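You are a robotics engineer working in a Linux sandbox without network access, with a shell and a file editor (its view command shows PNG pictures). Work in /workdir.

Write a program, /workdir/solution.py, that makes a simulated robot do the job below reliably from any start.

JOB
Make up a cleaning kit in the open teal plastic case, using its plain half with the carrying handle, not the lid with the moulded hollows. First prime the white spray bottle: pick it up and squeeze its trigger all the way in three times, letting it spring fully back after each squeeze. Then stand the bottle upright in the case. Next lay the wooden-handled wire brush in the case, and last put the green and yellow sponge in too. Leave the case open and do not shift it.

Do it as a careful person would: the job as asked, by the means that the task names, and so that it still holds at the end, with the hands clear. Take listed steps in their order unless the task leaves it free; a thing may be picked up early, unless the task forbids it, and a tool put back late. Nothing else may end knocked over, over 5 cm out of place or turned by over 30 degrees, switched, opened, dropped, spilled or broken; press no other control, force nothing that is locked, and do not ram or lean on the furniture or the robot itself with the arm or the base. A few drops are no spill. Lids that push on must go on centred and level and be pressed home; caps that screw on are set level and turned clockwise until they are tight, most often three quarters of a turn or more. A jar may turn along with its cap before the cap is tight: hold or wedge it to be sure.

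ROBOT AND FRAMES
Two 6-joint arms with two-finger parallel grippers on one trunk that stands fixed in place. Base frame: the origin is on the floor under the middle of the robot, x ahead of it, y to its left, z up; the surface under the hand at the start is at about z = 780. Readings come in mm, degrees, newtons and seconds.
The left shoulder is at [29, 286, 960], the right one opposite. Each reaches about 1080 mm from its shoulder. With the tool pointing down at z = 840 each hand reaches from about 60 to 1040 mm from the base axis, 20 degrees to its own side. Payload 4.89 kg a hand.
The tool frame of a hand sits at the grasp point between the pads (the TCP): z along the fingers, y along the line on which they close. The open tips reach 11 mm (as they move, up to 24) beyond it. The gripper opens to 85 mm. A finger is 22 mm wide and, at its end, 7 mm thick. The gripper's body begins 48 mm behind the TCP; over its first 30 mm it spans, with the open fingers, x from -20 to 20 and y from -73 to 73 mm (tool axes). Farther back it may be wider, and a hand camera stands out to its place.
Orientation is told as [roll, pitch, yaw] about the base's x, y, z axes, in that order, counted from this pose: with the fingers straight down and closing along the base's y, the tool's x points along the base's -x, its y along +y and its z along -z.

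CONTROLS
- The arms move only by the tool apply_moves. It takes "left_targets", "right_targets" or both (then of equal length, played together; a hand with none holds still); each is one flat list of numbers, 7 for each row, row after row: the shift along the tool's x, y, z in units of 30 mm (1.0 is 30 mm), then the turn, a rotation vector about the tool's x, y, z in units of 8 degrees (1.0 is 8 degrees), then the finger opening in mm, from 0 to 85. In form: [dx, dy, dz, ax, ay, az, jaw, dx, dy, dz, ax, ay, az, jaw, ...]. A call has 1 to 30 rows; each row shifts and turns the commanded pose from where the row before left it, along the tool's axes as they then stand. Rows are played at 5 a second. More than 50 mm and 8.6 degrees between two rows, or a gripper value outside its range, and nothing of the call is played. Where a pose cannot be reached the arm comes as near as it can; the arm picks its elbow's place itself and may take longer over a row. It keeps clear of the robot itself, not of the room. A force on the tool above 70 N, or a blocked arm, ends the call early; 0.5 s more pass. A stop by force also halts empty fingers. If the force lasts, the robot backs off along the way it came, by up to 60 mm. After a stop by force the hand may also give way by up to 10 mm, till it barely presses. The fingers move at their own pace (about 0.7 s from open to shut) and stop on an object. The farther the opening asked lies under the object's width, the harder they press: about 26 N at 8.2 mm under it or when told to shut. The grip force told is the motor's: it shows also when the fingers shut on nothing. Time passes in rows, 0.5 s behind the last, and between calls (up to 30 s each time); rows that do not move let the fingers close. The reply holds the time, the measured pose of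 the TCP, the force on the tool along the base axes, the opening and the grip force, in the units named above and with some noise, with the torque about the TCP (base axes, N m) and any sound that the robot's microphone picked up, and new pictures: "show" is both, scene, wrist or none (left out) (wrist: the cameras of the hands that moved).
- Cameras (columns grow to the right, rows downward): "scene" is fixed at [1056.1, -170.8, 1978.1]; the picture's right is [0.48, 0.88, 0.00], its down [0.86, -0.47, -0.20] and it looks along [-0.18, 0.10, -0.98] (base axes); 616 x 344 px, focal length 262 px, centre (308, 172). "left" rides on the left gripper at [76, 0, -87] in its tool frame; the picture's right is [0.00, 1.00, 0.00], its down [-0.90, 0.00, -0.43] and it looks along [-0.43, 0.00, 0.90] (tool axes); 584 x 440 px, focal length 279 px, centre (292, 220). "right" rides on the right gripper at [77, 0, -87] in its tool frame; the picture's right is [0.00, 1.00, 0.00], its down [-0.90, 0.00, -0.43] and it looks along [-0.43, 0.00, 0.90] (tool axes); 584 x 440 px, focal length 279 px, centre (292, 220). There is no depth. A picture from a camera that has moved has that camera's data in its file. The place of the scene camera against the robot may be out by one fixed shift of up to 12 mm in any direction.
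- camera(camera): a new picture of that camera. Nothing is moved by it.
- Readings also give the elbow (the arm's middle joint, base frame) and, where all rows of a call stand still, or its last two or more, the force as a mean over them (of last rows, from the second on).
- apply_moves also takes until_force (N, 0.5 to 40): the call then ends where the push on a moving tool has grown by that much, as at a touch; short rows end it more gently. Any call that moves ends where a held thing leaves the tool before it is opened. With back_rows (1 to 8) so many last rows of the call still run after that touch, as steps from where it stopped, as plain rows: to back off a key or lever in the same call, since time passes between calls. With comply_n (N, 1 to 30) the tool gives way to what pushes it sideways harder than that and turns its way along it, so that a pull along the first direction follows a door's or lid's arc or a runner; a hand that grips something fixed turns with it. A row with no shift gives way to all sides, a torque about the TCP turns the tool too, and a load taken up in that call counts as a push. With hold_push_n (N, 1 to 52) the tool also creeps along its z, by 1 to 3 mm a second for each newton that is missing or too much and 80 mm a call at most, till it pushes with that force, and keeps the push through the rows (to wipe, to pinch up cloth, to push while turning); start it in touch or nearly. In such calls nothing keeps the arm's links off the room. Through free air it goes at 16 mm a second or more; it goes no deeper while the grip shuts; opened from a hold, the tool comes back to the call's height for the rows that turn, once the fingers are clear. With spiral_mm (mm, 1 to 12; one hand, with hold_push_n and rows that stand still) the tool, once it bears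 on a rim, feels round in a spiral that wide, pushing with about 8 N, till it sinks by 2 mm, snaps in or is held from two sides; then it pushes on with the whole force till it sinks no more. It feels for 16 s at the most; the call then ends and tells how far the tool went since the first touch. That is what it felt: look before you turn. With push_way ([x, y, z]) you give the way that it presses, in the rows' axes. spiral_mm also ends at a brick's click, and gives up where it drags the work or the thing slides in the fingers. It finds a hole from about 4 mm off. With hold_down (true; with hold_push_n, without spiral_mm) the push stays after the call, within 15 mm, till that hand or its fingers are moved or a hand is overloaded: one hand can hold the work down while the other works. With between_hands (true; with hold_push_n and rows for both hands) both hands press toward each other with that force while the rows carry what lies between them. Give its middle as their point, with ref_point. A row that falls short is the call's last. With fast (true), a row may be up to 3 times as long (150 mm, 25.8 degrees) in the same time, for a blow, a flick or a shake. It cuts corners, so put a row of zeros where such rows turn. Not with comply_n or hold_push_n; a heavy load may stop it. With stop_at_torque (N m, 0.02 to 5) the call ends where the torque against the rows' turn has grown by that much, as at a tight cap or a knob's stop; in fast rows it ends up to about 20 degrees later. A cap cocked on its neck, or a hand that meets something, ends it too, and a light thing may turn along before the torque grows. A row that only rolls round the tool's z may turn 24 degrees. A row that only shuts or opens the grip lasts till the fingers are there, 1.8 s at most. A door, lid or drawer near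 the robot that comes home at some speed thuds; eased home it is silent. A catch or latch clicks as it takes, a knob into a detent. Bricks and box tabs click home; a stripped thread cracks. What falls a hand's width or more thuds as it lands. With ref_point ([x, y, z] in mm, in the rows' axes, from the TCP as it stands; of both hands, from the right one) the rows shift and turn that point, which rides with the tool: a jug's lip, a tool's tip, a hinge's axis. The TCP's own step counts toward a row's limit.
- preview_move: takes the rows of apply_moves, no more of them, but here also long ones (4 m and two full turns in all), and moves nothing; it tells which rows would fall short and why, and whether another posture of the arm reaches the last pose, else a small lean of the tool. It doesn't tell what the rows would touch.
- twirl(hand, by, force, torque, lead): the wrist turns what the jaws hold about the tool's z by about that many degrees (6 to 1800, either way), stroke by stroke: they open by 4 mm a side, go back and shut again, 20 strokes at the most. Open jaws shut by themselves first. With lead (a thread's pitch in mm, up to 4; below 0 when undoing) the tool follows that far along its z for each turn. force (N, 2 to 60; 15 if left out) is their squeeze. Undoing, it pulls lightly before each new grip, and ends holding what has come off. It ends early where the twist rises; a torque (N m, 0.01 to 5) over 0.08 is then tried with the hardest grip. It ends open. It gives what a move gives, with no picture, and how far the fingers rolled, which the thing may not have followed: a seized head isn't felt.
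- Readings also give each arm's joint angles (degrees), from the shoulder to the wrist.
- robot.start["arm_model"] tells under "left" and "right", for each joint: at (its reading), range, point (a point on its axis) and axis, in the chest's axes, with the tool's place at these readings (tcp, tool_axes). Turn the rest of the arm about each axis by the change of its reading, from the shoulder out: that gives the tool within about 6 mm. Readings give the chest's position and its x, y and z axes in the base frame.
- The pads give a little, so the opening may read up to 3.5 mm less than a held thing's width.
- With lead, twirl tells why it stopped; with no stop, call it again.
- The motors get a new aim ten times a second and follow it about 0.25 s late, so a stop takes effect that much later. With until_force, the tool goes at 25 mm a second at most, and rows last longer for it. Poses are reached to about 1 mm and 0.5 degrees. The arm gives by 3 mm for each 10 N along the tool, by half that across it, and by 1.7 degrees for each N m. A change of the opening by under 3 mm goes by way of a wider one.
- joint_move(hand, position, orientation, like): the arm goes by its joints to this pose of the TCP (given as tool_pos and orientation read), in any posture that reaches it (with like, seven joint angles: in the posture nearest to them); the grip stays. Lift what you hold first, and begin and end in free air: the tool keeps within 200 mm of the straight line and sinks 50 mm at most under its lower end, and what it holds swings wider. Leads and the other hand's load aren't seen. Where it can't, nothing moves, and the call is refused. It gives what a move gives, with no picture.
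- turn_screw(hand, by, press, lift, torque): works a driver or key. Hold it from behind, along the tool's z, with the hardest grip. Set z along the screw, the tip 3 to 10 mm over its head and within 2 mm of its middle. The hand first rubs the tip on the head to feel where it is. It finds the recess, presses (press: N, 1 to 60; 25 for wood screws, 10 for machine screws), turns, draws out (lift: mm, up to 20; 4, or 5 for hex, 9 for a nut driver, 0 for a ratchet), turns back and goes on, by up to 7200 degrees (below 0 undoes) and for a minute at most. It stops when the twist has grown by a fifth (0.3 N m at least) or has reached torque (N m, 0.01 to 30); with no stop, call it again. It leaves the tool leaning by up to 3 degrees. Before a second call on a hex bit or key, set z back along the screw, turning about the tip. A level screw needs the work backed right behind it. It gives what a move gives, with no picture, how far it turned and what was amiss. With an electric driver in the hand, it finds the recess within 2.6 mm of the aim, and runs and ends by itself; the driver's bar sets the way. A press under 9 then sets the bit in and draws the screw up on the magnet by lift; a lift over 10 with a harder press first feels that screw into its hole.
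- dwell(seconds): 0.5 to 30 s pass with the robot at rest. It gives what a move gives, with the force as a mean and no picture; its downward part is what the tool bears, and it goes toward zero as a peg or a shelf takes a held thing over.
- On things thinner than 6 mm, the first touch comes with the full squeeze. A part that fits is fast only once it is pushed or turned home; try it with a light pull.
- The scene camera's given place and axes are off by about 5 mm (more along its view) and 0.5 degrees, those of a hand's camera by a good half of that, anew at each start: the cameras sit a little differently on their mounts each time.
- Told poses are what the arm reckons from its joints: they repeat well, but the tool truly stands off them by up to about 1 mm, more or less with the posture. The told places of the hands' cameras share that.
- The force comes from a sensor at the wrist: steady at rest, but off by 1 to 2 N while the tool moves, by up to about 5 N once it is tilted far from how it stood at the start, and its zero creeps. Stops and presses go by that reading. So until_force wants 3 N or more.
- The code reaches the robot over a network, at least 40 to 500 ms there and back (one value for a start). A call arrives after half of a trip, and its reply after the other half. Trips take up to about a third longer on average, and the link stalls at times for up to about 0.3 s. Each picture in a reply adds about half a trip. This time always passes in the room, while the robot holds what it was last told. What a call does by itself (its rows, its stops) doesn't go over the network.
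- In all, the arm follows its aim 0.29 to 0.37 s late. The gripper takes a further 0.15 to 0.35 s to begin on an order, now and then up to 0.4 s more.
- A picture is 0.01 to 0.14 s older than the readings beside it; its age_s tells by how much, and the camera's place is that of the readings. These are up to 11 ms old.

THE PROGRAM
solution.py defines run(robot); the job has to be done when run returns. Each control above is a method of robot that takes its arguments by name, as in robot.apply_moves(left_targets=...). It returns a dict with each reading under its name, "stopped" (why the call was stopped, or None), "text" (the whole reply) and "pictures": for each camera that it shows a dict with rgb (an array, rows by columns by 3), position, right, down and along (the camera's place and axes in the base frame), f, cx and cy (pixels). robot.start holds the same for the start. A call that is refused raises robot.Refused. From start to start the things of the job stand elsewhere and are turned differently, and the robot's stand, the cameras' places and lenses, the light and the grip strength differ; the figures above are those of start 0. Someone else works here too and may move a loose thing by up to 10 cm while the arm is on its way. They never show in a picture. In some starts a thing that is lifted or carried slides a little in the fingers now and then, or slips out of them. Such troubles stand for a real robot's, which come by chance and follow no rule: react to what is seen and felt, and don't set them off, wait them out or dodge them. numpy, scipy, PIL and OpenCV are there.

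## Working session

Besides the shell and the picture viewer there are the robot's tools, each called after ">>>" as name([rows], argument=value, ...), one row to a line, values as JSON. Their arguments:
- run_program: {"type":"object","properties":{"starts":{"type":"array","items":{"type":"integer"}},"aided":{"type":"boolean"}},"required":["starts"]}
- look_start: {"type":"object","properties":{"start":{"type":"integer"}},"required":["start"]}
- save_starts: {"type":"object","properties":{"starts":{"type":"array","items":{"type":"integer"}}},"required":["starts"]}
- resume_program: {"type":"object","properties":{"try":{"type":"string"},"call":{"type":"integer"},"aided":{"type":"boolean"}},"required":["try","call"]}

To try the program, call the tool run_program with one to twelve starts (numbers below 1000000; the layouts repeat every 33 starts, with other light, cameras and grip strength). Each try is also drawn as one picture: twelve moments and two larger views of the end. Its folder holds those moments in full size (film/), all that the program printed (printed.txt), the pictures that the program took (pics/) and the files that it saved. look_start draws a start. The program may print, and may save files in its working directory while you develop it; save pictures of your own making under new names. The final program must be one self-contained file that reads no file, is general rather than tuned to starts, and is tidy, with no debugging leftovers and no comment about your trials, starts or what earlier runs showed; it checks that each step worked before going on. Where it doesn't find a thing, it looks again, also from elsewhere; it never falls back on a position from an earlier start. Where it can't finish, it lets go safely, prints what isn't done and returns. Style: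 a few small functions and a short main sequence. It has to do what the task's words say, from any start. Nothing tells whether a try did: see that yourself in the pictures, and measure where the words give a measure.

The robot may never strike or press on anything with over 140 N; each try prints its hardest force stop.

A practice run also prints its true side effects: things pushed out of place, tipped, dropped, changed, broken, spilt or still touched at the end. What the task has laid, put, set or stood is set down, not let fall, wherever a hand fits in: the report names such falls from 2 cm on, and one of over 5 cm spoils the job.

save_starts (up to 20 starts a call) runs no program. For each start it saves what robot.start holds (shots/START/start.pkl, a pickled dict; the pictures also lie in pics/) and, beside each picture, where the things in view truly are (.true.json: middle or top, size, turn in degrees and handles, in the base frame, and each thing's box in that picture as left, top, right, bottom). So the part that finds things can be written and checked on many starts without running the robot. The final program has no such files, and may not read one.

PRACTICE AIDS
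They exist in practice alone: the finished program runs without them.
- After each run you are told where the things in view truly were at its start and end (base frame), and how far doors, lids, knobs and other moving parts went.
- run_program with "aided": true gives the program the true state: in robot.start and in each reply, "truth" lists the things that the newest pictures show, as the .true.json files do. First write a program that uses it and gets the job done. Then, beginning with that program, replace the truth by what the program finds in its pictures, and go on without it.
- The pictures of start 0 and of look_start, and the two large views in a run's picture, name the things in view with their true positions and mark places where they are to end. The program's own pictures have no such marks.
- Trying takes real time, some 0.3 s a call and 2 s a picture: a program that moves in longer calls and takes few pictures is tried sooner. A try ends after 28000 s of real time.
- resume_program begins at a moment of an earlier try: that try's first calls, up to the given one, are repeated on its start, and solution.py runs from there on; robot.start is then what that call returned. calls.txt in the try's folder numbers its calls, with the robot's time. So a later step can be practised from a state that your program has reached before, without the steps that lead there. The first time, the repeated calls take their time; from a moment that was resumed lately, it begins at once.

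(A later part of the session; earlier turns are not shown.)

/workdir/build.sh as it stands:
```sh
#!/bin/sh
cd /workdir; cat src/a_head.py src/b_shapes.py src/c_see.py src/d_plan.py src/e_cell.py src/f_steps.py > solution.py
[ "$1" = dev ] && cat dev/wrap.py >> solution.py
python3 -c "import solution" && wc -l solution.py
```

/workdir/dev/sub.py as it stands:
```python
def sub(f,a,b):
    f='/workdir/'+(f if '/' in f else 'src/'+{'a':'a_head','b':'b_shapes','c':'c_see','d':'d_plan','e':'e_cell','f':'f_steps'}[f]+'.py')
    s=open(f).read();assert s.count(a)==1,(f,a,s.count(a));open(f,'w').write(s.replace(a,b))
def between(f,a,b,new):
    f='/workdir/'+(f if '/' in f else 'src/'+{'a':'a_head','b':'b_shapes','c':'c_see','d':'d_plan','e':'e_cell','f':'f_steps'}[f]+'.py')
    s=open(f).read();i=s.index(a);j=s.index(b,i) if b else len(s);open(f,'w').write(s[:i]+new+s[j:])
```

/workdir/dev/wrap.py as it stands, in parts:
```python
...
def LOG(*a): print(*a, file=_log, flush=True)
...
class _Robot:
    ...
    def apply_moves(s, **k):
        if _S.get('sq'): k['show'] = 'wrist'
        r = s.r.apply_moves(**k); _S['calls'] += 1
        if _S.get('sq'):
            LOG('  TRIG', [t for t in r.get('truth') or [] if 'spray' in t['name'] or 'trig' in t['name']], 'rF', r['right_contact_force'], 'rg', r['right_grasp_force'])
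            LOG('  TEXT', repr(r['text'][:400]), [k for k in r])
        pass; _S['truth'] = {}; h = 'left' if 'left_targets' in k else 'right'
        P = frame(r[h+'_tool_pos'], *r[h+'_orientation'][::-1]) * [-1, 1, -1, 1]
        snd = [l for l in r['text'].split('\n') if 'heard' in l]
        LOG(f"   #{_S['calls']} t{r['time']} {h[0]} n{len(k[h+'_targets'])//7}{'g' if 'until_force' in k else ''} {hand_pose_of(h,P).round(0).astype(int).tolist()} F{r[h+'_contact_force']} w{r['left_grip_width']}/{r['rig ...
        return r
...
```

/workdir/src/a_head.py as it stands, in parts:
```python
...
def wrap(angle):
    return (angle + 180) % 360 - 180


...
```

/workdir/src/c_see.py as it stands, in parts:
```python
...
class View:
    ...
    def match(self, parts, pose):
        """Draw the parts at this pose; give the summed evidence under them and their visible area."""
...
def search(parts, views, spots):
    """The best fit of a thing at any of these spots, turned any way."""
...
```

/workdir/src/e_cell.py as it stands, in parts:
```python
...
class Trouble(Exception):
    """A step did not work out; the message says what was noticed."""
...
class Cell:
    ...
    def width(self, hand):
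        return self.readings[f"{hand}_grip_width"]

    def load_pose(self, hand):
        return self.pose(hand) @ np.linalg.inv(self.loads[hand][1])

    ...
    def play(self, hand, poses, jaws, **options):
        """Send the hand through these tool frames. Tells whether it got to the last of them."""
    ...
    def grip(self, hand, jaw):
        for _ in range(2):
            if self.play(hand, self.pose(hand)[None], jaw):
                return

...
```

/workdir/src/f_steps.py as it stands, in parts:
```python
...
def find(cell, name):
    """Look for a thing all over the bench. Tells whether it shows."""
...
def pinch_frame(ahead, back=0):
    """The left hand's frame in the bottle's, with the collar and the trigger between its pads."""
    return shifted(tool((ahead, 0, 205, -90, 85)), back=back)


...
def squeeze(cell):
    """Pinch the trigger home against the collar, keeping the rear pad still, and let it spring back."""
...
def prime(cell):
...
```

```bash
cd /workdir; grep -n -v TEXT runs/016_start134/log.txt | sed -n '/prime/,/stow/p' | cut -c1-330 | head -90
```

```text
47:prime
48:   #29 t92.2 r n15 [647, -91, 1086, 20, 40] F[-0.4, -0.2, -6.9] w85.3/24.1 g36.7 
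49:   #30 t98.6 l n27 [622, 27, 1044, -70, 85] F[2.0, 2.2, 1.5] w85.3/24.1 g0.1 
50:  TRUTH spray bottle [767.  51. 915.] -> [648. -90. 965.] yaw -160.0 tilt 0
51:   #31 snap 8 left
52:  fit bottle q0.79 a7788 at [647. -91. 827.] 20 moved [-2.  -0.  -3.7] -0.0 ERR [ 1.4 -0.3 -2.8] yaw -0.0 pitch -0.5 truetilt 0
53:   #32 t100.9 r n2 [651, -89, 1089, 20, 40] F[-0.8, 0.4, -7.2] w85.3/24.1 g37.1 
54:   #33 t107.1 l n18g [664, -78, 1035, -70, 85] F[1.5, 1.4, 0.7] w85.3/24.1 g0.2 
55:squeeze
56:  TRIG [{'name': 'spray bottle', 'centre': [655.0, -88.0, 969.0], 'size': [111.0, 58.0, 270.0], 'yaw': -160.0, 'tilt': 2, 'foot_top_z': [832.0, 1105.0]}, {'name': 'spray bottle trigger', 'centre': [679.0, -78.0, 1060.0], 'handles': [[684.0, -77.0, 1053.0]], 'moves': 'turns', 'axis': [-0.34, 0.94, -0.01], 'pivot': [682.0, -77.
58:   #34 t109.8 l n10 [655, -76, 1036, -70, 85] F[-2.9, 4.5, 1.3] w49.7/24.1 g29.3 stopped in row 9 (left hand): the held thing left the tool; the commanded pose is now the measured one heard: click, click
59:TROUBLE in squeeze the left arm did not get where it was sent (stopped in row 9 (left hand): the held thing left the tool; the commanded pose is now the measured one)
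60:TROUBLE in prime the left arm did not get where it was sent (stopped in row 9 (left hand): the held thing left the tool; the commanded pose is now the measured one)
61:let_go
62:   #35 t112.4 l n1 [655, -76, 1035, -70, 85] F[4.5, 1.5, 0.0] w70.6/24.1 g1.2 
63:   #36 t115.0 l n8 [626, 8, 1043, -70, 85] F[2.1, 1.4, 0.2] w69.8/24.1 g0.0 
64:put_aside right
65:set_down right
66:   #37 t116.4 r n2 [646, -88, 1089, 20, 39] F[-0.6, -0.1, -7.2] w69.8/24.1 g37.3 
67:   #38 t120.1 r n11g [647, -87, 1038, 20, 39] F[-0.2, 0.3, -4.5] w69.8/24.1 g36.5 stopped in row 10 (right hand): the force on the tool changed by as much as was asked; the commanded pose now lies on the row's line, as far along as the tool got
68:   #39 t121.8 r n1 [647, -87, 1038, 20, 39] F[-0.7, 0.1, 1.4] w69.8/60.8 g0.1 
69:   #40 t124.2 r n6 [647, -88, 1129, 20, 40] F[-1.0, -0.4, 1.3] w69.8/60.8 g0.0 
70:  TRUTH spray bottle [648. -90. 965.] -> [657. -86. 915.] yaw -160.0 tilt 0
71:   #41 snap 9 right
72:  fit bottle q0.93 a10111 at [658. -85. 780.] 20 moved [13.1 -1.5  0. ] 0.0 ERR [4.6 0.7 0. ] yaw 0.4 pitch -0.0 truetilt 0
73:survey
74:   #42 t129.7 l n19 [690, 170, 1270, -25, 25] F[0.5, 0.3, -0.4] w69.8/60.8 g0.1 
75:   #43 t131.2 l n1 [690, 170, 1270, -25, 25] F[0.5, 0.9, 0.0] w85.3/60.8 g0.1 
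76:   #44 t134.8 r n13 [701, -380, 1270, 25, 20] F[-0.4, 0.0, 0.1] w85.3/60.8 g0.0 
77:   #45 t136.6 r n1 [701, -380, 1270, 25, 20] F[-0.5, 0.2, 0.1] w85.3/85.3 g0.1 
78:   #46 snap 10 left
79:   #47 snap 11 right
80:   #48 snap 12 scene
81:  fit case q0.90 a87244 at [ 970. -424.  780.] -164 moved [0. 1. 0.] 0.0 ERR [ 1.  -1.6  0. ] yaw -0.8 pitch -0.0 truetilt 0
82:   #49 t143.4 r n8 [859, -322, 1170, 7, 8] F[-0.8, -0.1, -0.1] w85.3/85.3 g0.1 
83:   #50 snap 13 right
84:  fit case q0.96 a79346 at [ 972. -426.  780.] -164 moved [-2.1  2.   0. ] 0.2 ERR [-1.1  0.5  0. ] yaw -0.6 pitch -0.0 truetilt 0
85:  fit bottle q0.74 a24273 at [656. -86. 780.] 21 moved [0. 0. 0.] 0.0 ERR [ 2.9 -0.1 -0. ] yaw 0.6 pitch -0.0 truetilt 0
86:  fit brush q0.74 a1021 at [654. 450. 780.] 30 moved [0. 0. 0.] -0.9 ERR [7.2 6.  0. ] yaw 0.4 pitch -0.0 truetilt 0
87:  fit sponge q0.32 a3681 at [694. 169. 780.] 33 moved [1. 1. 0.] -1.3 ERR [ 0.3 -2.   0. ] yaw -1.9 pitch -0.0 truetilt None
88:  fit tester q0.54 a29404 at [890. 333. 780.] 45 moved [-1.  2.  0.] -0.0 
89:fetch bottle
90:plan_berths
91:  margin 10.0 cpu 7.3
92:take_hold right bottle 0
93:   #51 t160.6 l n16 [431, 480, 1200, 0, 0] F[0.3, -0.2, 0.2] w85.3/85.3 g0.2 
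94:   #52 t164.2 r n13 [654, -87, 1125, 20, 40] F[-0.8, -0.9, 0.7] w85.3/70.6 g0.1 
95:   #53 snap 14 right
96:  fit bottle q0.93 a10455 at [656. -86. 780.] 20 moved [0. 0. 0.] -0.9 ERR [ 2.9 -0.1 -0. ] yaw -0.2 pitch -0.0 truetilt 0
97:   #54 t166.2 r n2 [654, -87, 1125, 20, 40] F[-1.0, -0.5, 0.8] w85.3/70.6 g0.0 
98:   #55 t171.3 r n14g [654, -88, 1035, 20, 40] F[-1.0, -0.4, 1.8] w85.3/70.6 g0.1 
99:   #56 t173.3 r n1 [654, -87, 1035, 20, 40] F[-1.3, 0.3, 1.8] w85.3/24.1 g36.5 
100:   #57 t175.0 r n4 [654, -88, 1084, 20, 40] F[-1.2, -0.4, -6.7] w85.3/24.1 g36.8 
101:prime
102:   #58 t177.1 r n4 [707, -91, 1086, 20, 40] F[-1.0, 0.1, -7.4] w85.3/24.1 g37.5 
103:   #59 t183.5 l n27 [684, 29, 1044, -70, 85] F[2.1, 1.4, 1.0] w85.3/24.1 g0.0 
104:  TRUTH spray bottle [657. -86. 915.] -> [711. -89. 965.] yaw -159.0 tilt 0
105:   #60 snap 15 left
106:  fit bottle q0.80 a7604 at [711. -89. 827.] 20 moved [ 0.6  0.  -3.3] 0.0 ERR [ 1.5 -0.1 -2.6] yaw -0.7 pitch -0.8 truetilt 0
107:   #61 t185.5 r n2 [709, -91, 1088, 20, 40] F[-0.8, -0.5, -7.5] w85.3/24.1 g36.4 
108:   #62 t191.7 l n18g [723, -80, 1035, -70, 85] F[2.1, 1.6, 1.2] w85.3/24.1 g0.1 
109:squeeze
110:  TRIG [{'name': 'spray bottle', 'centre': [715.0, -88.0, 968.0], 'size': [111.0, 58.0, 270.0], 'yaw': -160.0, 'tilt': 2, 'foot_top_z': [831.0, 1105.0]}, {'name': 'spray bottle trigger', 'centre': [740.0, -79.0, 1059.0], 'handles': [[745.0, -78.0, 1052.0]], 'moves': 'turns', 'axis': [-0.34, 0.94, 0.01], 'pivot': [743.0, -79.
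112:   #63 t195.2 l n10 [716, -78, 1035, -70, 85] F[3.5, 1.7, 0.8] w49.7/24.1 g36.8  heard: click
113:  TRIG [{'name': 'spray bottle', 'centre': [716.0, -87.0, 968.0], 'size': [111.0, 58.0, 270.0], 'yaw': -160.0, 'tilt': 2, 'foot_top_z': [831.0, 1105.0]}, {'name': 'spray bottle trigger', 'centre': [740.0, -79.0, 1059.0], 'handles': [[745.0, -77.0, 1052.0]], 'moves': 'turns', 'axis': [-0.35, 0.94, 0.01], 'pivot': [743.0, -78.
115:   #64 t197.4 l n1 [716, -78, 1035, -70, 84] F[5.1, 1.2, 1.2] w49.3/24.1 g36.6 
116:  TRIG [{'name': 'spray bottle', 'centre': [716.0, -88.0, 967.0], 'size': [111.0, 58.0, 270.0], 'yaw': -160.0, 'tilt': 2, 'foot_top_z': [830.0, 1104.0]}, {'name': 'spray bottle trigger', 'centre': [748.0, -77.0, 1058.0], 'handles': [[755.0, -74.0, 1053.0]], 'moves': 'turns', 'axis': [-0.34, 0.94, 0.01], 'pivot': [744.0, -78.
118:   #65 t200.3 l n8 [722, -78, 1036, -70, 85] F[1.6, 1.4, 1.2] w76.0/24.1 g0.0 
119:  TRIG [{'name': 'spray bottle', 'centre': [716.0, -88.0, 967.0], 'size': [111.0, 58.0, 270.0], 'yaw': -160.0, 'tilt': 2, 'foot_top_z': [830.0, 1104.0]}, {'name': 'spray bottle trigger', 'centre': [748.0, -77.0, 1058.0], 'handles': [[755.0, -74.0, 1053.0]], 'moves': 'turns', 'axis': [-0.34, 0.94, 0.01], 'pivot': [744.0, -78.
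121:   #66 t202.0 l n1 [722, -78, 1036, -70, 85] F[1.7, 1.1, 1.2] w85.3/24.1 g0.0 
122:   #67 t204.6 l n7 [684, 28, 1046, -70, 85] F[1.9, 0.8, 1.6] w85.3/24.1 g0.1 
123:   #68 snap 16 left
124:  fit bottle q0.80 a7671 at [720. -86. 829.] 20 moved [11.5  0.  -0.2] -0.0 ERR [ 1.9 -0.7 -2.8] yaw -0.2 pitch -2.5 truetilt 2
125:   #69 t206.6 r n2 [710, -90, 1089, 20, 37] F[-1.5, -0.7, -6.8] w85.3/24.1 g36.8 
126:   #70 t212.8 l n18g [724, -79, 1036, -70, 85] F[2.3, 1.5, 1.1] w85.3/24.1 g0.0 
127:squeeze
128:  TRIG [{'name': 'spray bottle', 'centre': [715.0, -88.0, 968.0], 'size': [111.0, 58.0, 270.0], 'yaw': -160.0, 'tilt': 2, 'foot_top_z': [832.0, 1105.0]}, {'name': 'spray bottle trigger', 'centre': [740.0, -79.0, 1059.0], 'handles': [[744.0, -78.0, 1052.0]], 'moves': 'turns', 'axis': [-0.34, 0.94, 0.0], 'pivot': [743.0, -78.0
130:   #71 t216.6 l n10 [716, -78, 1036, -70, 85] F[3.1, 1.3, 1.9] w50.0/24.1 g36.5  heard: click
131:  TRIG [{'name': 'spray bottle', 'centre': [715.0, -88.0, 968.0], 'size': [111.0, 58.0, 270.0], 'yaw': -160.0, 'tilt': 2, 'foot_top_z': [832.0, 1105.0]}, {'name': 'spray bottle trigger', 'centre': [740.0, -79.0, 1059.0], 'handles': [[744.0, -78.0, 1052.0]], 'moves': 'turns', 'axis': [-0.34, 0.94, 0.0], 'pivot': [743.0, -78.0
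133:   #72 t217.9 l n1 [716, -78, 1036, -70, 85] F[2.7, 1.1, 1.3] w49.7/24.1 g36.7 
134:  TRIG [{'name': 'spray bottle', 'centre': [715.0, -88.0, 968.0], 'size': [111.0, 58.0, 270.0], 'yaw': -160.0, 'tilt': 1, 'foot_top_z': [831.0, 1104.0]}, {'name': 'spray bottle trigger', 'centre': [747.0, -77.0, 1059.0], 'handles': [[754.0, -74.0, 1054.0]], 'moves': 'turns', 'axis': [-0.34, 0.94, 0.0], 'pivot': [743.0, -79.0
136:   #73 t221.0 l n8 [721, -79, 1037, -70, 85] F[2.0, 1.3, 0.7] w76.3/24.1 g0.0 
137:  TRIG [{'name': 'spray bottle', 'centre': [715.0, -88.0, 968.0], 'size': [111.0, 58.0, 270.0], 'yaw': -160.0, 'tilt': 1, 'foot_top_z': [831.0, 1104.0]}, {'name': 'spray bottle trigger', 'centre': [747.0, -77.0, 1059.0], 'handles': [[754.0, -74.0, 1054.0]], 'moves': 'turns', 'axis': [-0.34, 0.94, 0.0], 'pivot': [743.0, -78.0
139:   #74 t222.8 l n1 [721, -79, 1036, -70, 85] F[1.9, 1.3, 1.2] w85.3/24.1 g0.0 
140:   #75 t225.4 l n7 [684, 28, 1046, -70, 85] F[2.4, 0.9, 1.1] w85.3/24.1 g0.1 
141:   #76 snap 17 left
142:  fit bottle q0.80 a7776 at [718. -87. 830.] 20 moved [ 7.9  0.  -1.1] -0.0 ERR [ 1.2 -0.3 -3.6] yaw -0.1 pitch -2.2 truetilt 1
143:   #77 t227.5 r n2 [711, -90, 1089, 20, 35] F[-1.3, -0.4, -7.4] w85.3/24.1 g36.1 
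144:   #78 t233.7 l n18g [723, -79, 1034, -70, 85] F[2.1, 1.8, 0.7] w85.3/24.1 g0.0 
145:squeeze
```

```bash
cd /workdir; for s in 134 135; do echo == $s; python3 - <<E
import re
for l in open('runs/016_start$s/log.txt'):
    if 'TRIG' in l:
        m=re.search(r"trigger.*?(\{.*)?$",l)
        print('    ', l[l.find("'pivot'"):][:260].strip())
    elif l.startswith('squeeze') or 'TROUBLE in squeeze' in l: print(l.strip()[:60])
    elif re.match(r'\s+#\d+ t\S+ l n(10|1|8) \[\d+, -?\d+, 10[0-9][0-9], -?\d+, 8', l): print(l.strip()[:200])
E
done; grep TEXT runs/016_start134/log.txt | head -2
```

```text
== 134
squeeze
     'pivot': [682.0, -77.0, 1083.0], 'now': 20.0, 'shut_open': [0.0, 20.0]}] rF [3.5, -2.5, -4.9] rg 36.6
#34 t109.8 l n10 [655, -76, 1036, -70, 85] F[-2.9, 4.5, 1.3] w49.7/24.1 g29.3 stopped in row 9 (left hand): the held thing left the tool; the commanded pose is now the measured one heard: click, click
TROUBLE in squeeze the left arm did not get where it was sen
#35 t112.4 l n1 [655, -76, 1035, -70, 85] F[4.5, 1.5, 0.0] w70.6/24.1 g1.2
#36 t115.0 l n8 [626, 8, 1043, -70, 85] F[2.1, 1.4, 0.2] w69.8/24.1 g0.0
squeeze
     'pivot': [743.0, -79.0, 1082.0], 'now': 20.0, 'shut_open': [0.0, 20.0]}] rF [-2.3, -0.8, -4.0] rg 36.7
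#63 t195.2 l n10 [716, -78, 1035, -70, 85] F[3.5, 1.7, 0.8] w49.7/24.1 g36.8  heard: click
     'pivot': [743.0, -78.0, 1082.0], 'now': 20.0, 'shut_open': [0.0, 20.0]}] rF [-3.7, -0.8, -2.2] rg 36.8
#64 t197.4 l n1 [716, -78, 1035, -70, 84] F[5.1, 1.2, 1.2] w49.3/24.1 g36.6
     'pivot': [744.0, -78.0, 1081.0], 'now': -0.0, 'shut_open': [0.0, 20.0]}] rF [-1.1, -0.3, -6.5] rg 36.8
#65 t200.3 l n8 [722, -78, 1036, -70, 85] F[1.6, 1.4, 1.2] w76.0/24.1 g0.0
     'pivot': [744.0, -78.0, 1081.0], 'now': -0.0, 'shut_open': [0.0, 20.0]}] rF [-0.9, 0.1, -6.5] rg 36.4
#66 t202.0 l n1 [722, -78, 1036, -70, 85] F[1.7, 1.1, 1.2] w85.3/24.1 g0.0
squeeze
     'pivot': [743.0, -78.0, 1082.0], 'now': 20.0, 'shut_open': [0.0, 20.0]}] rF [-1.9, -0.5, -4.8] rg 37.2
#71 t216.6 l n10 [716, -78, 1036, -70, 85] F[3.1, 1.3, 1.9] w50.0/24.1 g36.5  heard: click
     'pivot': [743.0, -78.0, 1082.0], 'now': 20.0, 'shut_open': [0.0, 20.0]}] rF [-1.7, -0.3, -4.4] rg 36.8
#72 t217.9 l n1 [716, -78, 1036, -70, 85] F[2.7, 1.1, 1.3] w49.7/24.1 g36.7
     'pivot': [743.0, -79.0, 1082.0], 'now': -0.0, 'shut_open': [0.0, 20.0]}] rF [-0.6, -0.1, -7.6] rg 37.1
#73 t221.0 l n8 [721, -79, 1037, -70, 85] F[2.0, 1.3, 0.7] w76.3/24.1 g0.0
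     'pivot': [743.0, -78.0, 1082.0], 'now': -0.0, 'shut_open': [0.0, 20.0]}] rF [-0.9, -0.5, -7.6] rg 36.7
#74 t222.8 l n1 [721, -79, 1036, -70, 85] F[1.9, 1.3, 1.2] w85.3/24.1 g0.0
squeeze
     'pivot': [743.0, -77.0, 1082.0], 'now': 20.0, 'shut_open': [0.0, 20.0]}] rF [3.2, -3.4, -4.8] rg 36.7
#79 t236.6 l n10 [716, -77, 1034, -71, 85] F[-2.3, 4.2, 1.3] w49.0/24.1 g36.8 stopped in row 9 (left hand): the held thing left the tool; the commanded pose is now the measured one heard: click
TROUBLE in squeeze the left arm did not get where it was sen
#80 t239.4 l n1 [716, -77, 1032, -71, 85] F[5.6, 0.8, 0.4] w69.8/24.1 g1.3
#81 t242.8 l n8 [687, 6, 1041, -70, 85] F[1.5, 1.2, 0.6] w69.5/24.1 g0.0
squeeze
     'pivot': [682.0, -78.0, 1083.0], 'now': 20.0, 'shut_open': [0.0, 20.0]}] rF [7.0, -1.9, -4.8] rg 37.0
#108 t322.8 l n10 [655, -77, 1036, -70, 85] F[-5.8, 3.5, 1.4] w49.7/24.1 g31.8 stopped in row 9 (left hand): the held thing left the tool; the commanded pose is now the measured one heard: click, clic
TROUBLE in squeeze the left arm did not get where it was sen
#109 t325.4 l n1 [655, -76, 1035, -70, 85] F[4.7, 0.6, 0.9] w70.6/24.1 g1.0
#110 t327.9 l n8 [626, 7, 1044, -70, 85] F[2.1, 1.4, 1.5] w70.6/24.1 g0.0
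squeeze
     'pivot': [683.0, -78.0, 1081.0], 'now': 20.0, 'shut_open': [0.0, 20.0]}] rF [-1.6, -0.2, -4.3] rg 37.3
#137 t407.0 l n10 [656, -78, 1035, -70, 85] F[2.8, 0.9, 1.7] w50.0/24.1 g34.3  heard: click
     'pivot': [683.0, -78.0, 1082.0], 'now': 20.0, 'shut_open': [0.0, 20.0]}] rF [-1.2, -0.3, -3.8] rg 37.2
#138 t408.4 l n1 [656, -78, 1035, -70, 85] F[2.6, 0.8, 1.5] w50.0/24.1 g33.1
     'pivot': [683.0, -78.0, 1080.0], 'now': -0.0, 'shut_open': [0.0, 20.0]}] rF [-0.7, -0.2, -7.5] rg 37.0
#139 t411.5 l n8 [661, -79, 1036, -70, 85] F[1.9, 0.8, 1.8] w76.3/24.1 g0.1
     'pivot': [683.0, -78.0, 1081.0], 'now': -0.0, 'shut_open': [0.0, 20.0]}] rF [-1.4, 0.5, -7.2] rg 37.1
#140 t413.3 l n1 [661, -79, 1036, -70, 85] F[1.6, 1.0, 1.5] w85.3/24.1 g0.0
== 135
squeeze
     'pivot': [527.0, -127.0, 1080.0], 'now': 20.0, 'shut_open': [0.0, 20.0]}] rF [-3.6, 1.6, -4.1] rg 43.0
#21 t69.3 l n10 [501, -137, 1036, -50, 85] F[4.1, 0.2, -1.1] w50.8/24.0 g38.5  heard: click
     'pivot': [527.0, -127.0, 1080.0], 'now': 20.0, 'shut_open': [0.0, 20.0]}] rF [-3.4, 1.5, -4.0] rg 42.5
#22 t70.3 l n1 [501, -137, 1036, -50, 85] F[3.9, 0.1, -1.1] w50.3/24.0 g38.7
     'pivot': [527.0, -127.0, 1078.0], 'now': -0.0, 'shut_open': [0.0, 20.0]}] rF [-1.4, 0.4, -9.4] rg 43.5
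#23 t72.9 l n8 [506, -136, 1036, -50, 85] F[1.2, -0.4, -0.9] w76.3/24.0 g0.1
     'pivot': [527.0, -127.0, 1078.0], 'now': -0.0, 'shut_open': [0.0, 20.0]}] rF [-1.4, 0.6, -9.4] rg 42.9
#24 t74.5 l n1 [506, -136, 1036, -50, 85] F[1.1, -0.2, -1.1] w85.2/24.0 g0.1
squeeze
     'pivot': [528.0, -127.0, 1081.0], 'now': 20.0, 'shut_open': [0.0, 20.0]}] rF [-0.3, -1.7, -4.9] rg 42.5
#29 t87.3 l n10 [500, -136, 1036, -50, 85] F[1.0, 1.5, -1.5] w50.3/24.0 g41.1  heard: click
     'pivot': [528.0, -127.0, 1081.0], 'now': 20.0, 'shut_open': [0.0, 20.0]}] rF [-0.2, -1.5, -4.3] rg 43.0
#30 t88.3 l n1 [500, -136, 1036, -50, 85] F[1.0, 1.9, -1.4] w50.3/24.0 g41.0
     'pivot': [527.0, -127.0, 1079.0], 'now': -0.0, 'shut_open': [0.0, 20.0]}] rF [-1.3, 1.0, -8.1] rg 42.4
#31 t91.2 l n8 [508, -135, 1037, -49, 85] F[1.2, -0.1, -1.0] w76.8/24.0 g0.1
     'pivot': [527.0, -127.0, 1079.0], 'now': -0.0, 'shut_open': [0.0, 20.0]}] rF [-1.5, 1.2, -8.3] rg 42.9
#32 t92.6 l n1 [508, -135, 1036, -49, 85] F[1.1, 0.2, -0.8] w85.2/24.0 g0.0
squeeze
     'pivot': [528.0, -127.0, 1079.0], 'now': 20.0, 'shut_open': [0.0, 20.0]}] rF [-4.1, -0.6, -6.3] rg 42.6
#37 t105.0 l n10 [502, -136, 1035, -50, 85] F[4.1, 1.9, -1.3] w50.8/24.0 g39.3  heard: click
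     'pivot': [528.0, -127.0, 1079.0], 'now': 20.0, 'shut_open': [0.0, 20.0]}] rF [-4.4, -0.5, -6.0] rg 43.4
#38 t106.0 l n1 [502, -136, 1035, -50, 85] F[4.1, 1.3, -1.4] w50.8/24.0 g39.9
     'pivot': [528.0, -127.0, 1078.0], 'now': -0.0, 'shut_open': [0.0, 20.0]}] rF [-1.6, 0.7, -7.8] rg 43.0
#39 t108.7 l n8 [506, -135, 1036, -50, 85] F[1.3, -0.3, -1.4] w76.0/24.0 g0.0
     'pivot': [528.0, -127.0, 1078.0], 'now': -0.0, 'shut_open': [0.0, 20.0]}] rF [-1.2, 1.0, -8.6] rg 42.9
#40 t110.1 l n1 [506, -135, 1036, -49, 85] F[1.3, -0.3, -1.3] w84.8/24.0 g0.2
  TEXT 'time: 109.8\nleft_tool_pos: [655.1, -76.2, 1035.6]\nleft_orientation: [1.4, -85.4, -71.4]\nleft_contact_force: [-2.9, 4.5, 1.3]\nleft_mean force: [8.45, 1.17, -0.11]\nleft_wrist_torque: [-0.05, 0.1, -0.33]\nleft_grip_width: 49.7\nleft_grasp_force: 29.3\nleft_joint angles: [14.4, 45.1, 0.0, 95.6, 222.7, 34.7, -6.8]\nleft_elbow: [350.1, 338.0, 1260.2]\nright_tool_pos: [650.2, -88.4, 1090.1]\nright_orientation:' ['stopped', 'text', 'time', 'left_tool_pos', 'left_orientation', 'left_contact_force', 'left_mean force', 'left_wrist_torque', 'left_grip_width', 'left_grasp_force', 'left_joint angles', 'left_elbow', 'right_tool_pos', 'right_orientation', 'right_contact_force', 'right_mean force', 'right_wrist_torque', 'right_grip_width', 'right_grasp_force', 'right_joint angles', 'right_elbow', "left joints allow a turn about the tool's z of", 'chest position', 'chest axes', 'heard', 'stopped in row 9 (left hand)', 'truth', 'pictures']
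  TEXT 'time: 195.2\nleft_tool_pos: [716.2, -78.0, 1034.9]\nleft_orientation: [0.2, -84.5, -70.5]\nleft_contact_force: [3.5, 1.7, 0.8]\nleft_mean force: [4.03, 1.0, 1.0]\nleft_wrist_torque: [-0.23, 0.2, -0.46]\nleft_grip_width: 49.7\nleft_grasp_force: 36.8\nleft_joint angles: [13.1, 49.8, 0.0, 84.8, 214.5, 33.2, -8.4]\nleft_elbow: [374.0, 340.1, 1235.0]\nright_tool_pos: [709.8, -90.9, 1089.1]\nright_orientation: [0.' ['stopped', 'text', 'time', 'left_tool_pos', 'left_orientation', 'left_contact_force', 'left_mean force', 'left_wrist_torque', 'left_grip_width', 'left_grasp_force', 'left_joint angles', 'left_elbow', 'right_tool_pos', 'right_orientation', 'right_contact_force', 'right_mean force', 'right_wrist_torque', 'right_grip_width', 'right_grasp_force', 'right_joint angles', 'right_elbow', "left joints allow a turn about the tool's z of", 'chest position', 'chest axes', 'heard', 'truth', 'pictures']
```

```bash
cd /workdir; python3 - <<'E'
import glob,re,collections
C=collections.Counter();W=[]
for f in sorted(glob.glob('runs/*/log.txt')):
    L=[l for l in open(f) if 'TRIG' not in l and 'TEXT' not in l]
    for i,l in enumerate(L):
        if l.strip()=='squeeze':
            blk=[]
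            for m in L[i+1:i+6]:
                if not m.strip().startswith('#'): break
                blk.append(m)
            if not blk: continue
            clicks=[b.count('click') for b in blk]
            w=[float(re.search(r' w([\d.]+)/',b).group(1)) for b in blk if re.search(r' w([\d.]+)/',b)]
            st='left the tool' in blk[0]
            C[(tuple(clicks[:4]),st)]+=1
            W.append((min(w[:2]),sum(clicks),f))
for k,v in C.most_common(): print(k,v)
W.sort(); print(W[:4], W[-6:])
E
```

```text
((1, 0, 0, 0), False) 111
((2,), True) 2
((1,), True) 1
[(48.1, 1, 'runs/013_start51/log.txt'), (49.0, 1, 'runs/016_start134/log.txt'), (49.3, 1, 'runs/016_start134/log.txt'), (49.6, 1, 'runs/011_start4/log.txt')] [(52.4, 1, 'runs/007_start1/log.txt'), (52.5, 1, 'runs/010_start6/log.txt'), (52.5, 1, 'runs/010_start6/log.txt'), (52.8, 1, 'runs/010_start7/log.txt'), (52.8, 1, 'runs/010_start7/log.txt'), (52.8, 1, 'runs/010_start7/log.txt')]
```

```bash
cd /workdir/dev; python3 - <<'E'
from sub import *
between('f', 'def squeeze(cell):', 'def prime(cell):', '''def squeeze(cell):
    """Pinch the trigger home against the collar, keeping the rear pad still, and let it spring back."""
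    bottle = cell.load_pose("right")
    stroke = np.array([bottle @ pinch_frame(ahead, back) for ahead, back in ((15, 7), (13, 8), (11, 9), (9.5, 10))])
    # A pad that lifts off for a moment ends a call early; the next one then completes the movement.
    if not cell.play("left", stroke[[0, 0, 0, 1, 1, 2, 2, 3]], [85, 63, 59, 59, 55, 55, 50, 50]):
        cell.play("left", stroke[[3]], 50)
    cell.grip("left", 35)
    went_home = 44 < cell.width("left") < 56
    cell.squeezes += went_home
    cell.play("left", stroke[[3, 2, 2, 1, 1, 0, 0, 0]], [55, 55, 59, 59, 63, 63, 76, 76])
    cell.grip("left", 85)
    if not went_home or cell.width("left") < 80:
        raise Trouble("the trigger did not go all the way in and out")


''')
E
cd ..; grep -n "def between" -A8 dev/sub.py; sed -n '/^def squeeze/,/^def prime/p' src/f_steps.py; ./build.sh dev
```

```text
4:def between(f,a,b,new):
5-    f='/workdir/'+(f if '/' in f else 'src/'+{'a':'a_head','b':'b_shapes','c':'c_see','d':'d_plan','e':'e_cell','f':'f_steps'}[f]+'.py')
6-    s=open(f).read();i=s.index(a);j=s.index(b,i) if b else len(s);open(f,'w').write(s[:i]+new+s[j:])
def squeeze(cell):
    """Pinch the trigger home against the collar, keeping the rear pad still, and let it spring back."""
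    bottle = cell.load_pose("right")
    stroke = np.array([bottle @ pinch_frame(ahead, back) for ahead, back in ((15, 7), (13, 8), (11, 9), (9.5, 10))])
    # A pad that lifts off for a moment ends a call early; the next one then completes the movement.
    if not cell.play("left", stroke[[0, 0, 0, 1, 1, 2, 2, 3]], [85, 63, 59, 59, 55, 55, 50, 50]):
        cell.play("left", stroke[[3]], 50)
    cell.grip("left", 35)
    went_home = 44 < cell.width("left") < 56
    cell.squeezes += went_home
    cell.play("left", stroke[[3, 2, 2, 1, 1, 0, 0, 0]], [55, 55, 59, 59, 63, 63, 76, 76])
    cell.grip("left", 85)
    if not went_home or cell.width("left") < 80:
        raise Trouble("the trigger did not go all the way in and out")


def prime(cell):
1149 solution.py
```

```bash
cd /workdir/dev; python3 - <<'E'
from sub import *
sub('f', '''    # A pad that lifts off for a moment ends a call early; the next one then completes the movement.
    if not cell.play("left", stroke[[0, 0, 0, 1, 1, 2, 2, 3]], [85, 63, 59, 59, 55, 55, 50, 50]):
        cell.play("left", stroke[[3]], 50)
''', '''    cell.play("left", stroke[[0, 0, 0, 1, 1, 2, 2, 3]], [85, 63, 59, 59, 55, 55, 50, 50])
    cell.play("left", stroke[[3]], 35)      # a call of its own: a pad that lifts off ends the one before early
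''')
sub('dev/wrap.py', '''            LOG('  TRIG', [t for t in r.get('truth') or [] if 'spray' in t['name'] or 'trig' in t['name']], 'rF', r['right_contact_force'], 'rg', r['right_grasp_force'])
            LOG('  TEXT', repr(r['text'][:400]), [k for k in r])
''', '''            LOG('  TRIG', [t.get('now', t.get('tilt')) for t in r.get('truth') or [] if 'spray' in t['name']], 'rF', r['right_contact_force'], 'rg', r['right_grasp_force'], 'mean', r.get('left_mean force'))
''')
E
cd ..; ./build.sh dev
```

```text
1147 solution.py
```

>>> run_program(starts=[134,131,135], aided=true)

```text
start 134: the program ran to its end; ended at 386 s after 129 calls; force stops 0; side effects: none; picture: runs/017_start134/film.png
truly, at the start (base frame, mm): spray bottle middle [982.0, 163.0, 915.0], turned -111.0 degrees; spray bottle trigger middle [995.0, 197.0, 1005.0], turned to -0.0 degrees (shut 0.0, open 20.0); teal tool case top [937.0, -314.0, 788.0], turned -166.0 degrees; wire brush middle [651.0, 441.0, 800.0], turned 30.0 degrees; sponge middle [693.0, 170.0, 796.0]; tool case middle [927.0, -281.0, 816.0], turned -163.0 degrees; tester test key middle [814.0, 322.0, 852.0], slid to -0.0 (shut 0.0, open 2.0); tester run key middle [880.0, 255.0, 852.0], slid to -0.0 (shut 0.0, open 2.0); steel surface plate middle [382.0, 71.0, 786.0], turned -45.0 degrees
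truly, at the end (base frame, mm): spray bottle middle [1005.0, -249.0, 923.0], turned -179.0 degrees; spray bottle trigger middle [1042.0, -249.0, 1013.0], turned to -0.0 degrees (shut 0.0, open 20.0); teal tool case top [937.0, -314.0, 788.0], turned -166.0 degrees; wire brush middle [958.0, -341.0, 808.0], turned 21.0 degrees; sponge middle [842.0, -306.0, 804.0]; tool case middle [927.0, -281.0, 816.0], turned -163.0 degrees
truly, parts that move: spray bottle trigger turns from 0 (shut) to 20 (open) degrees: -0 at the start, -0 to 20 on the way, -0 at the end; tester test key slides from 0 (shut) to 2 (open) mm: -0 at the start, -0 to -0 on the way, -0 at the end; tester run key slides from 0 (shut) to 2 (open) mm: -0 at the start, -0 to -0 on the way, -0 at the end; tool case lid turns from 0 (shut) to 175 (open) degrees: 175 at the start, 175 to 175 on the way, 175 at the end; grinder collet turns from 0 (shut) to 360 (open) degrees: 0 at the start, 0 to 0 on the way, 0 at the end; grinder switch slides from 0 (shut) to 12 (open) mm: 0 at the start, 0 to 0 on the way, 0 at the end; carton end flap turns from -70 (shut) to 40 (open) degrees: -0.1 at the start, -0.1 to -0.1 on the way, -0.1 at the end; outer tool case latch turns from 0 (shut) to 100 (open) degrees: 17 at the start, 17 to 17 on the way, 17 at the end
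Setback: the fingers met something on the way down to the brush.
Setback: the brush is not where it was expected.
The bottle is primed and the kit is packed.

start 131: the program ran to its end; ended at 387 s after 140 calls; force stops 0; side effects: none; picture: runs/017_start131/film.png
truly, at the start (base frame, mm): spray bottle middle [662.0, 77.0, 915.0], turned -101.0 degrees; spray bottle trigger middle [669.0, 113.0, 1005.0], turned to -0.0 degrees (shut 0.0, open 20.0); teal tool case top [894.0, -249.0, 788.0], turned -52.0 degrees; wire brush middle [660.0, 404.0, 800.0], turned -164.0 degrees; sponge middle [728.0, 205.0, 796.0]; tool case middle [868.0, -272.0, 816.0], turned -49.0 degrees; steel surface plate middle [417.0, 106.0, 786.0], turned -45.0 degrees
truly, at the end (base frame, mm): spray bottle middle [863.0, -161.0, 923.0], turned 131.0 degrees; spray bottle trigger middle [887.0, -188.0, 1013.0], turned to -0.0 degrees (shut 0.0, open 20.0); teal tool case top [894.0, -249.0, 788.0], turned -52.0 degrees; wire brush middle [869.0, -278.0, 808.0], turned 127.0 degrees; sponge middle [962.0, -268.0, 804.0]; tool case middle [868.0, -272.0, 816.0], turned -49.0 degrees
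truly, parts that move: spray bottle trigger turns from 0 (shut) to 20 (open) degrees: -0 at the start, -0 to 20 on the way, -0 at the end; tester run key slides from 0 (shut) to 2 (open) mm: -0 at the start, -0 to -0 on the way, -0 at the end; tester test key slides from 0 (shut) to 2 (open) mm: -0 at the start, -0 to -0 on the way, -0 at the end; tool case lid turns from 0 (shut) to 175 (open) degrees: 175 at the start, 175 to 175 on the way, 175 at the end; outer tool case latch turns from 0 (shut) to 100 (open) degrees: 17 at the start, 17 to 17 on the way, 17 at the end
Setback: the bottle is no longer between the fingers.
Setback: the brush is no longer between the fingers.
The bottle is primed and the kit is packed.

start 135: the program ran to its end; ended at 246 s after 87 calls; force stops 0; side effects: tool case latch was changed; picture: runs/017_start135/film.png
truly, at the start (base frame, mm): spray bottle middle [851.0, -14.0, 915.0], turned -137.0 degrees; spray bottle trigger middle [878.0, 11.0, 1005.0], turned to -0.0 degrees (shut 0.0, open 20.0); teal tool case top [904.0, -344.0, 788.0], turned 65.0 degrees; wire brush middle [707.0, -11.0, 800.0], turned 136.0 degrees; sponge middle [764.0, 99.0, 796.0]; tool case middle [936.0, -358.0, 816.0], turned 68.0 degrees; outer tool case latch middle [501.0, -318.0, 894.0], turned to 17.0 degrees (shut 0.0, open 100.0); tool case lid middle [687.0, -255.0, 816.0], turned to 175.0 degrees (shut 0.0, open 175.0); inner tool case latch middle [598.0, -81.0, 894.0], turned to 17.0 degrees (shut 0.0, open 100.0); steel surface plate middle [453.0, 0.0, 786.0], turned -45.0 degrees
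truly, at the end (base frame, mm): spray bottle middle [892.0, -276.0, 923.0], turned -110.0 degrees; spray bottle trigger middle [905.0, -242.0, 1013.0], turned to -0.0 degrees (shut 0.0, open 20.0); teal tool case top [904.0, -346.0, 788.0], turned 66.0 degrees; wire brush middle [934.0, -360.0, 808.0], turned -112.0 degrees; sponge middle [839.0, -404.0, 804.0]; tool case middle [936.0, -358.0, 816.0], turned 70.0 degrees; outer tool case latch middle [500.0, -332.0, 894.0], turned to 17.0 degrees (shut 0.0, open 100.0)
truly, parts that move: spray bottle trigger turns from 0 (shut) to 20 (open) degrees: -0 at the start, -0 to 20 on the way, -0 at the end; outer tool case latch turns from 0 (shut) to 100 (open) degrees: 17 at the start, 17 to 17 on the way, 17 at the end; tool case lid turns from 0 (shut) to 175 (open) degrees: 175 at the start, 175 to 175 on the way, 175 at the end; inner tool case latch turns from 0 (shut) to 100 (open) degrees: 17 at the start, 17 to 25.5 on the way, 25.5 at the end; tester run key slides from 0 (shut) to 2 (open) mm: -0 at the start, -0 to -0 on the way, -0 at the end; tester test key slides from 0 (shut) to 2 (open) mm: -0 at the start, -0 to -0 on the way, -0 at the end
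The bottle is primed and the kit is packed.
```

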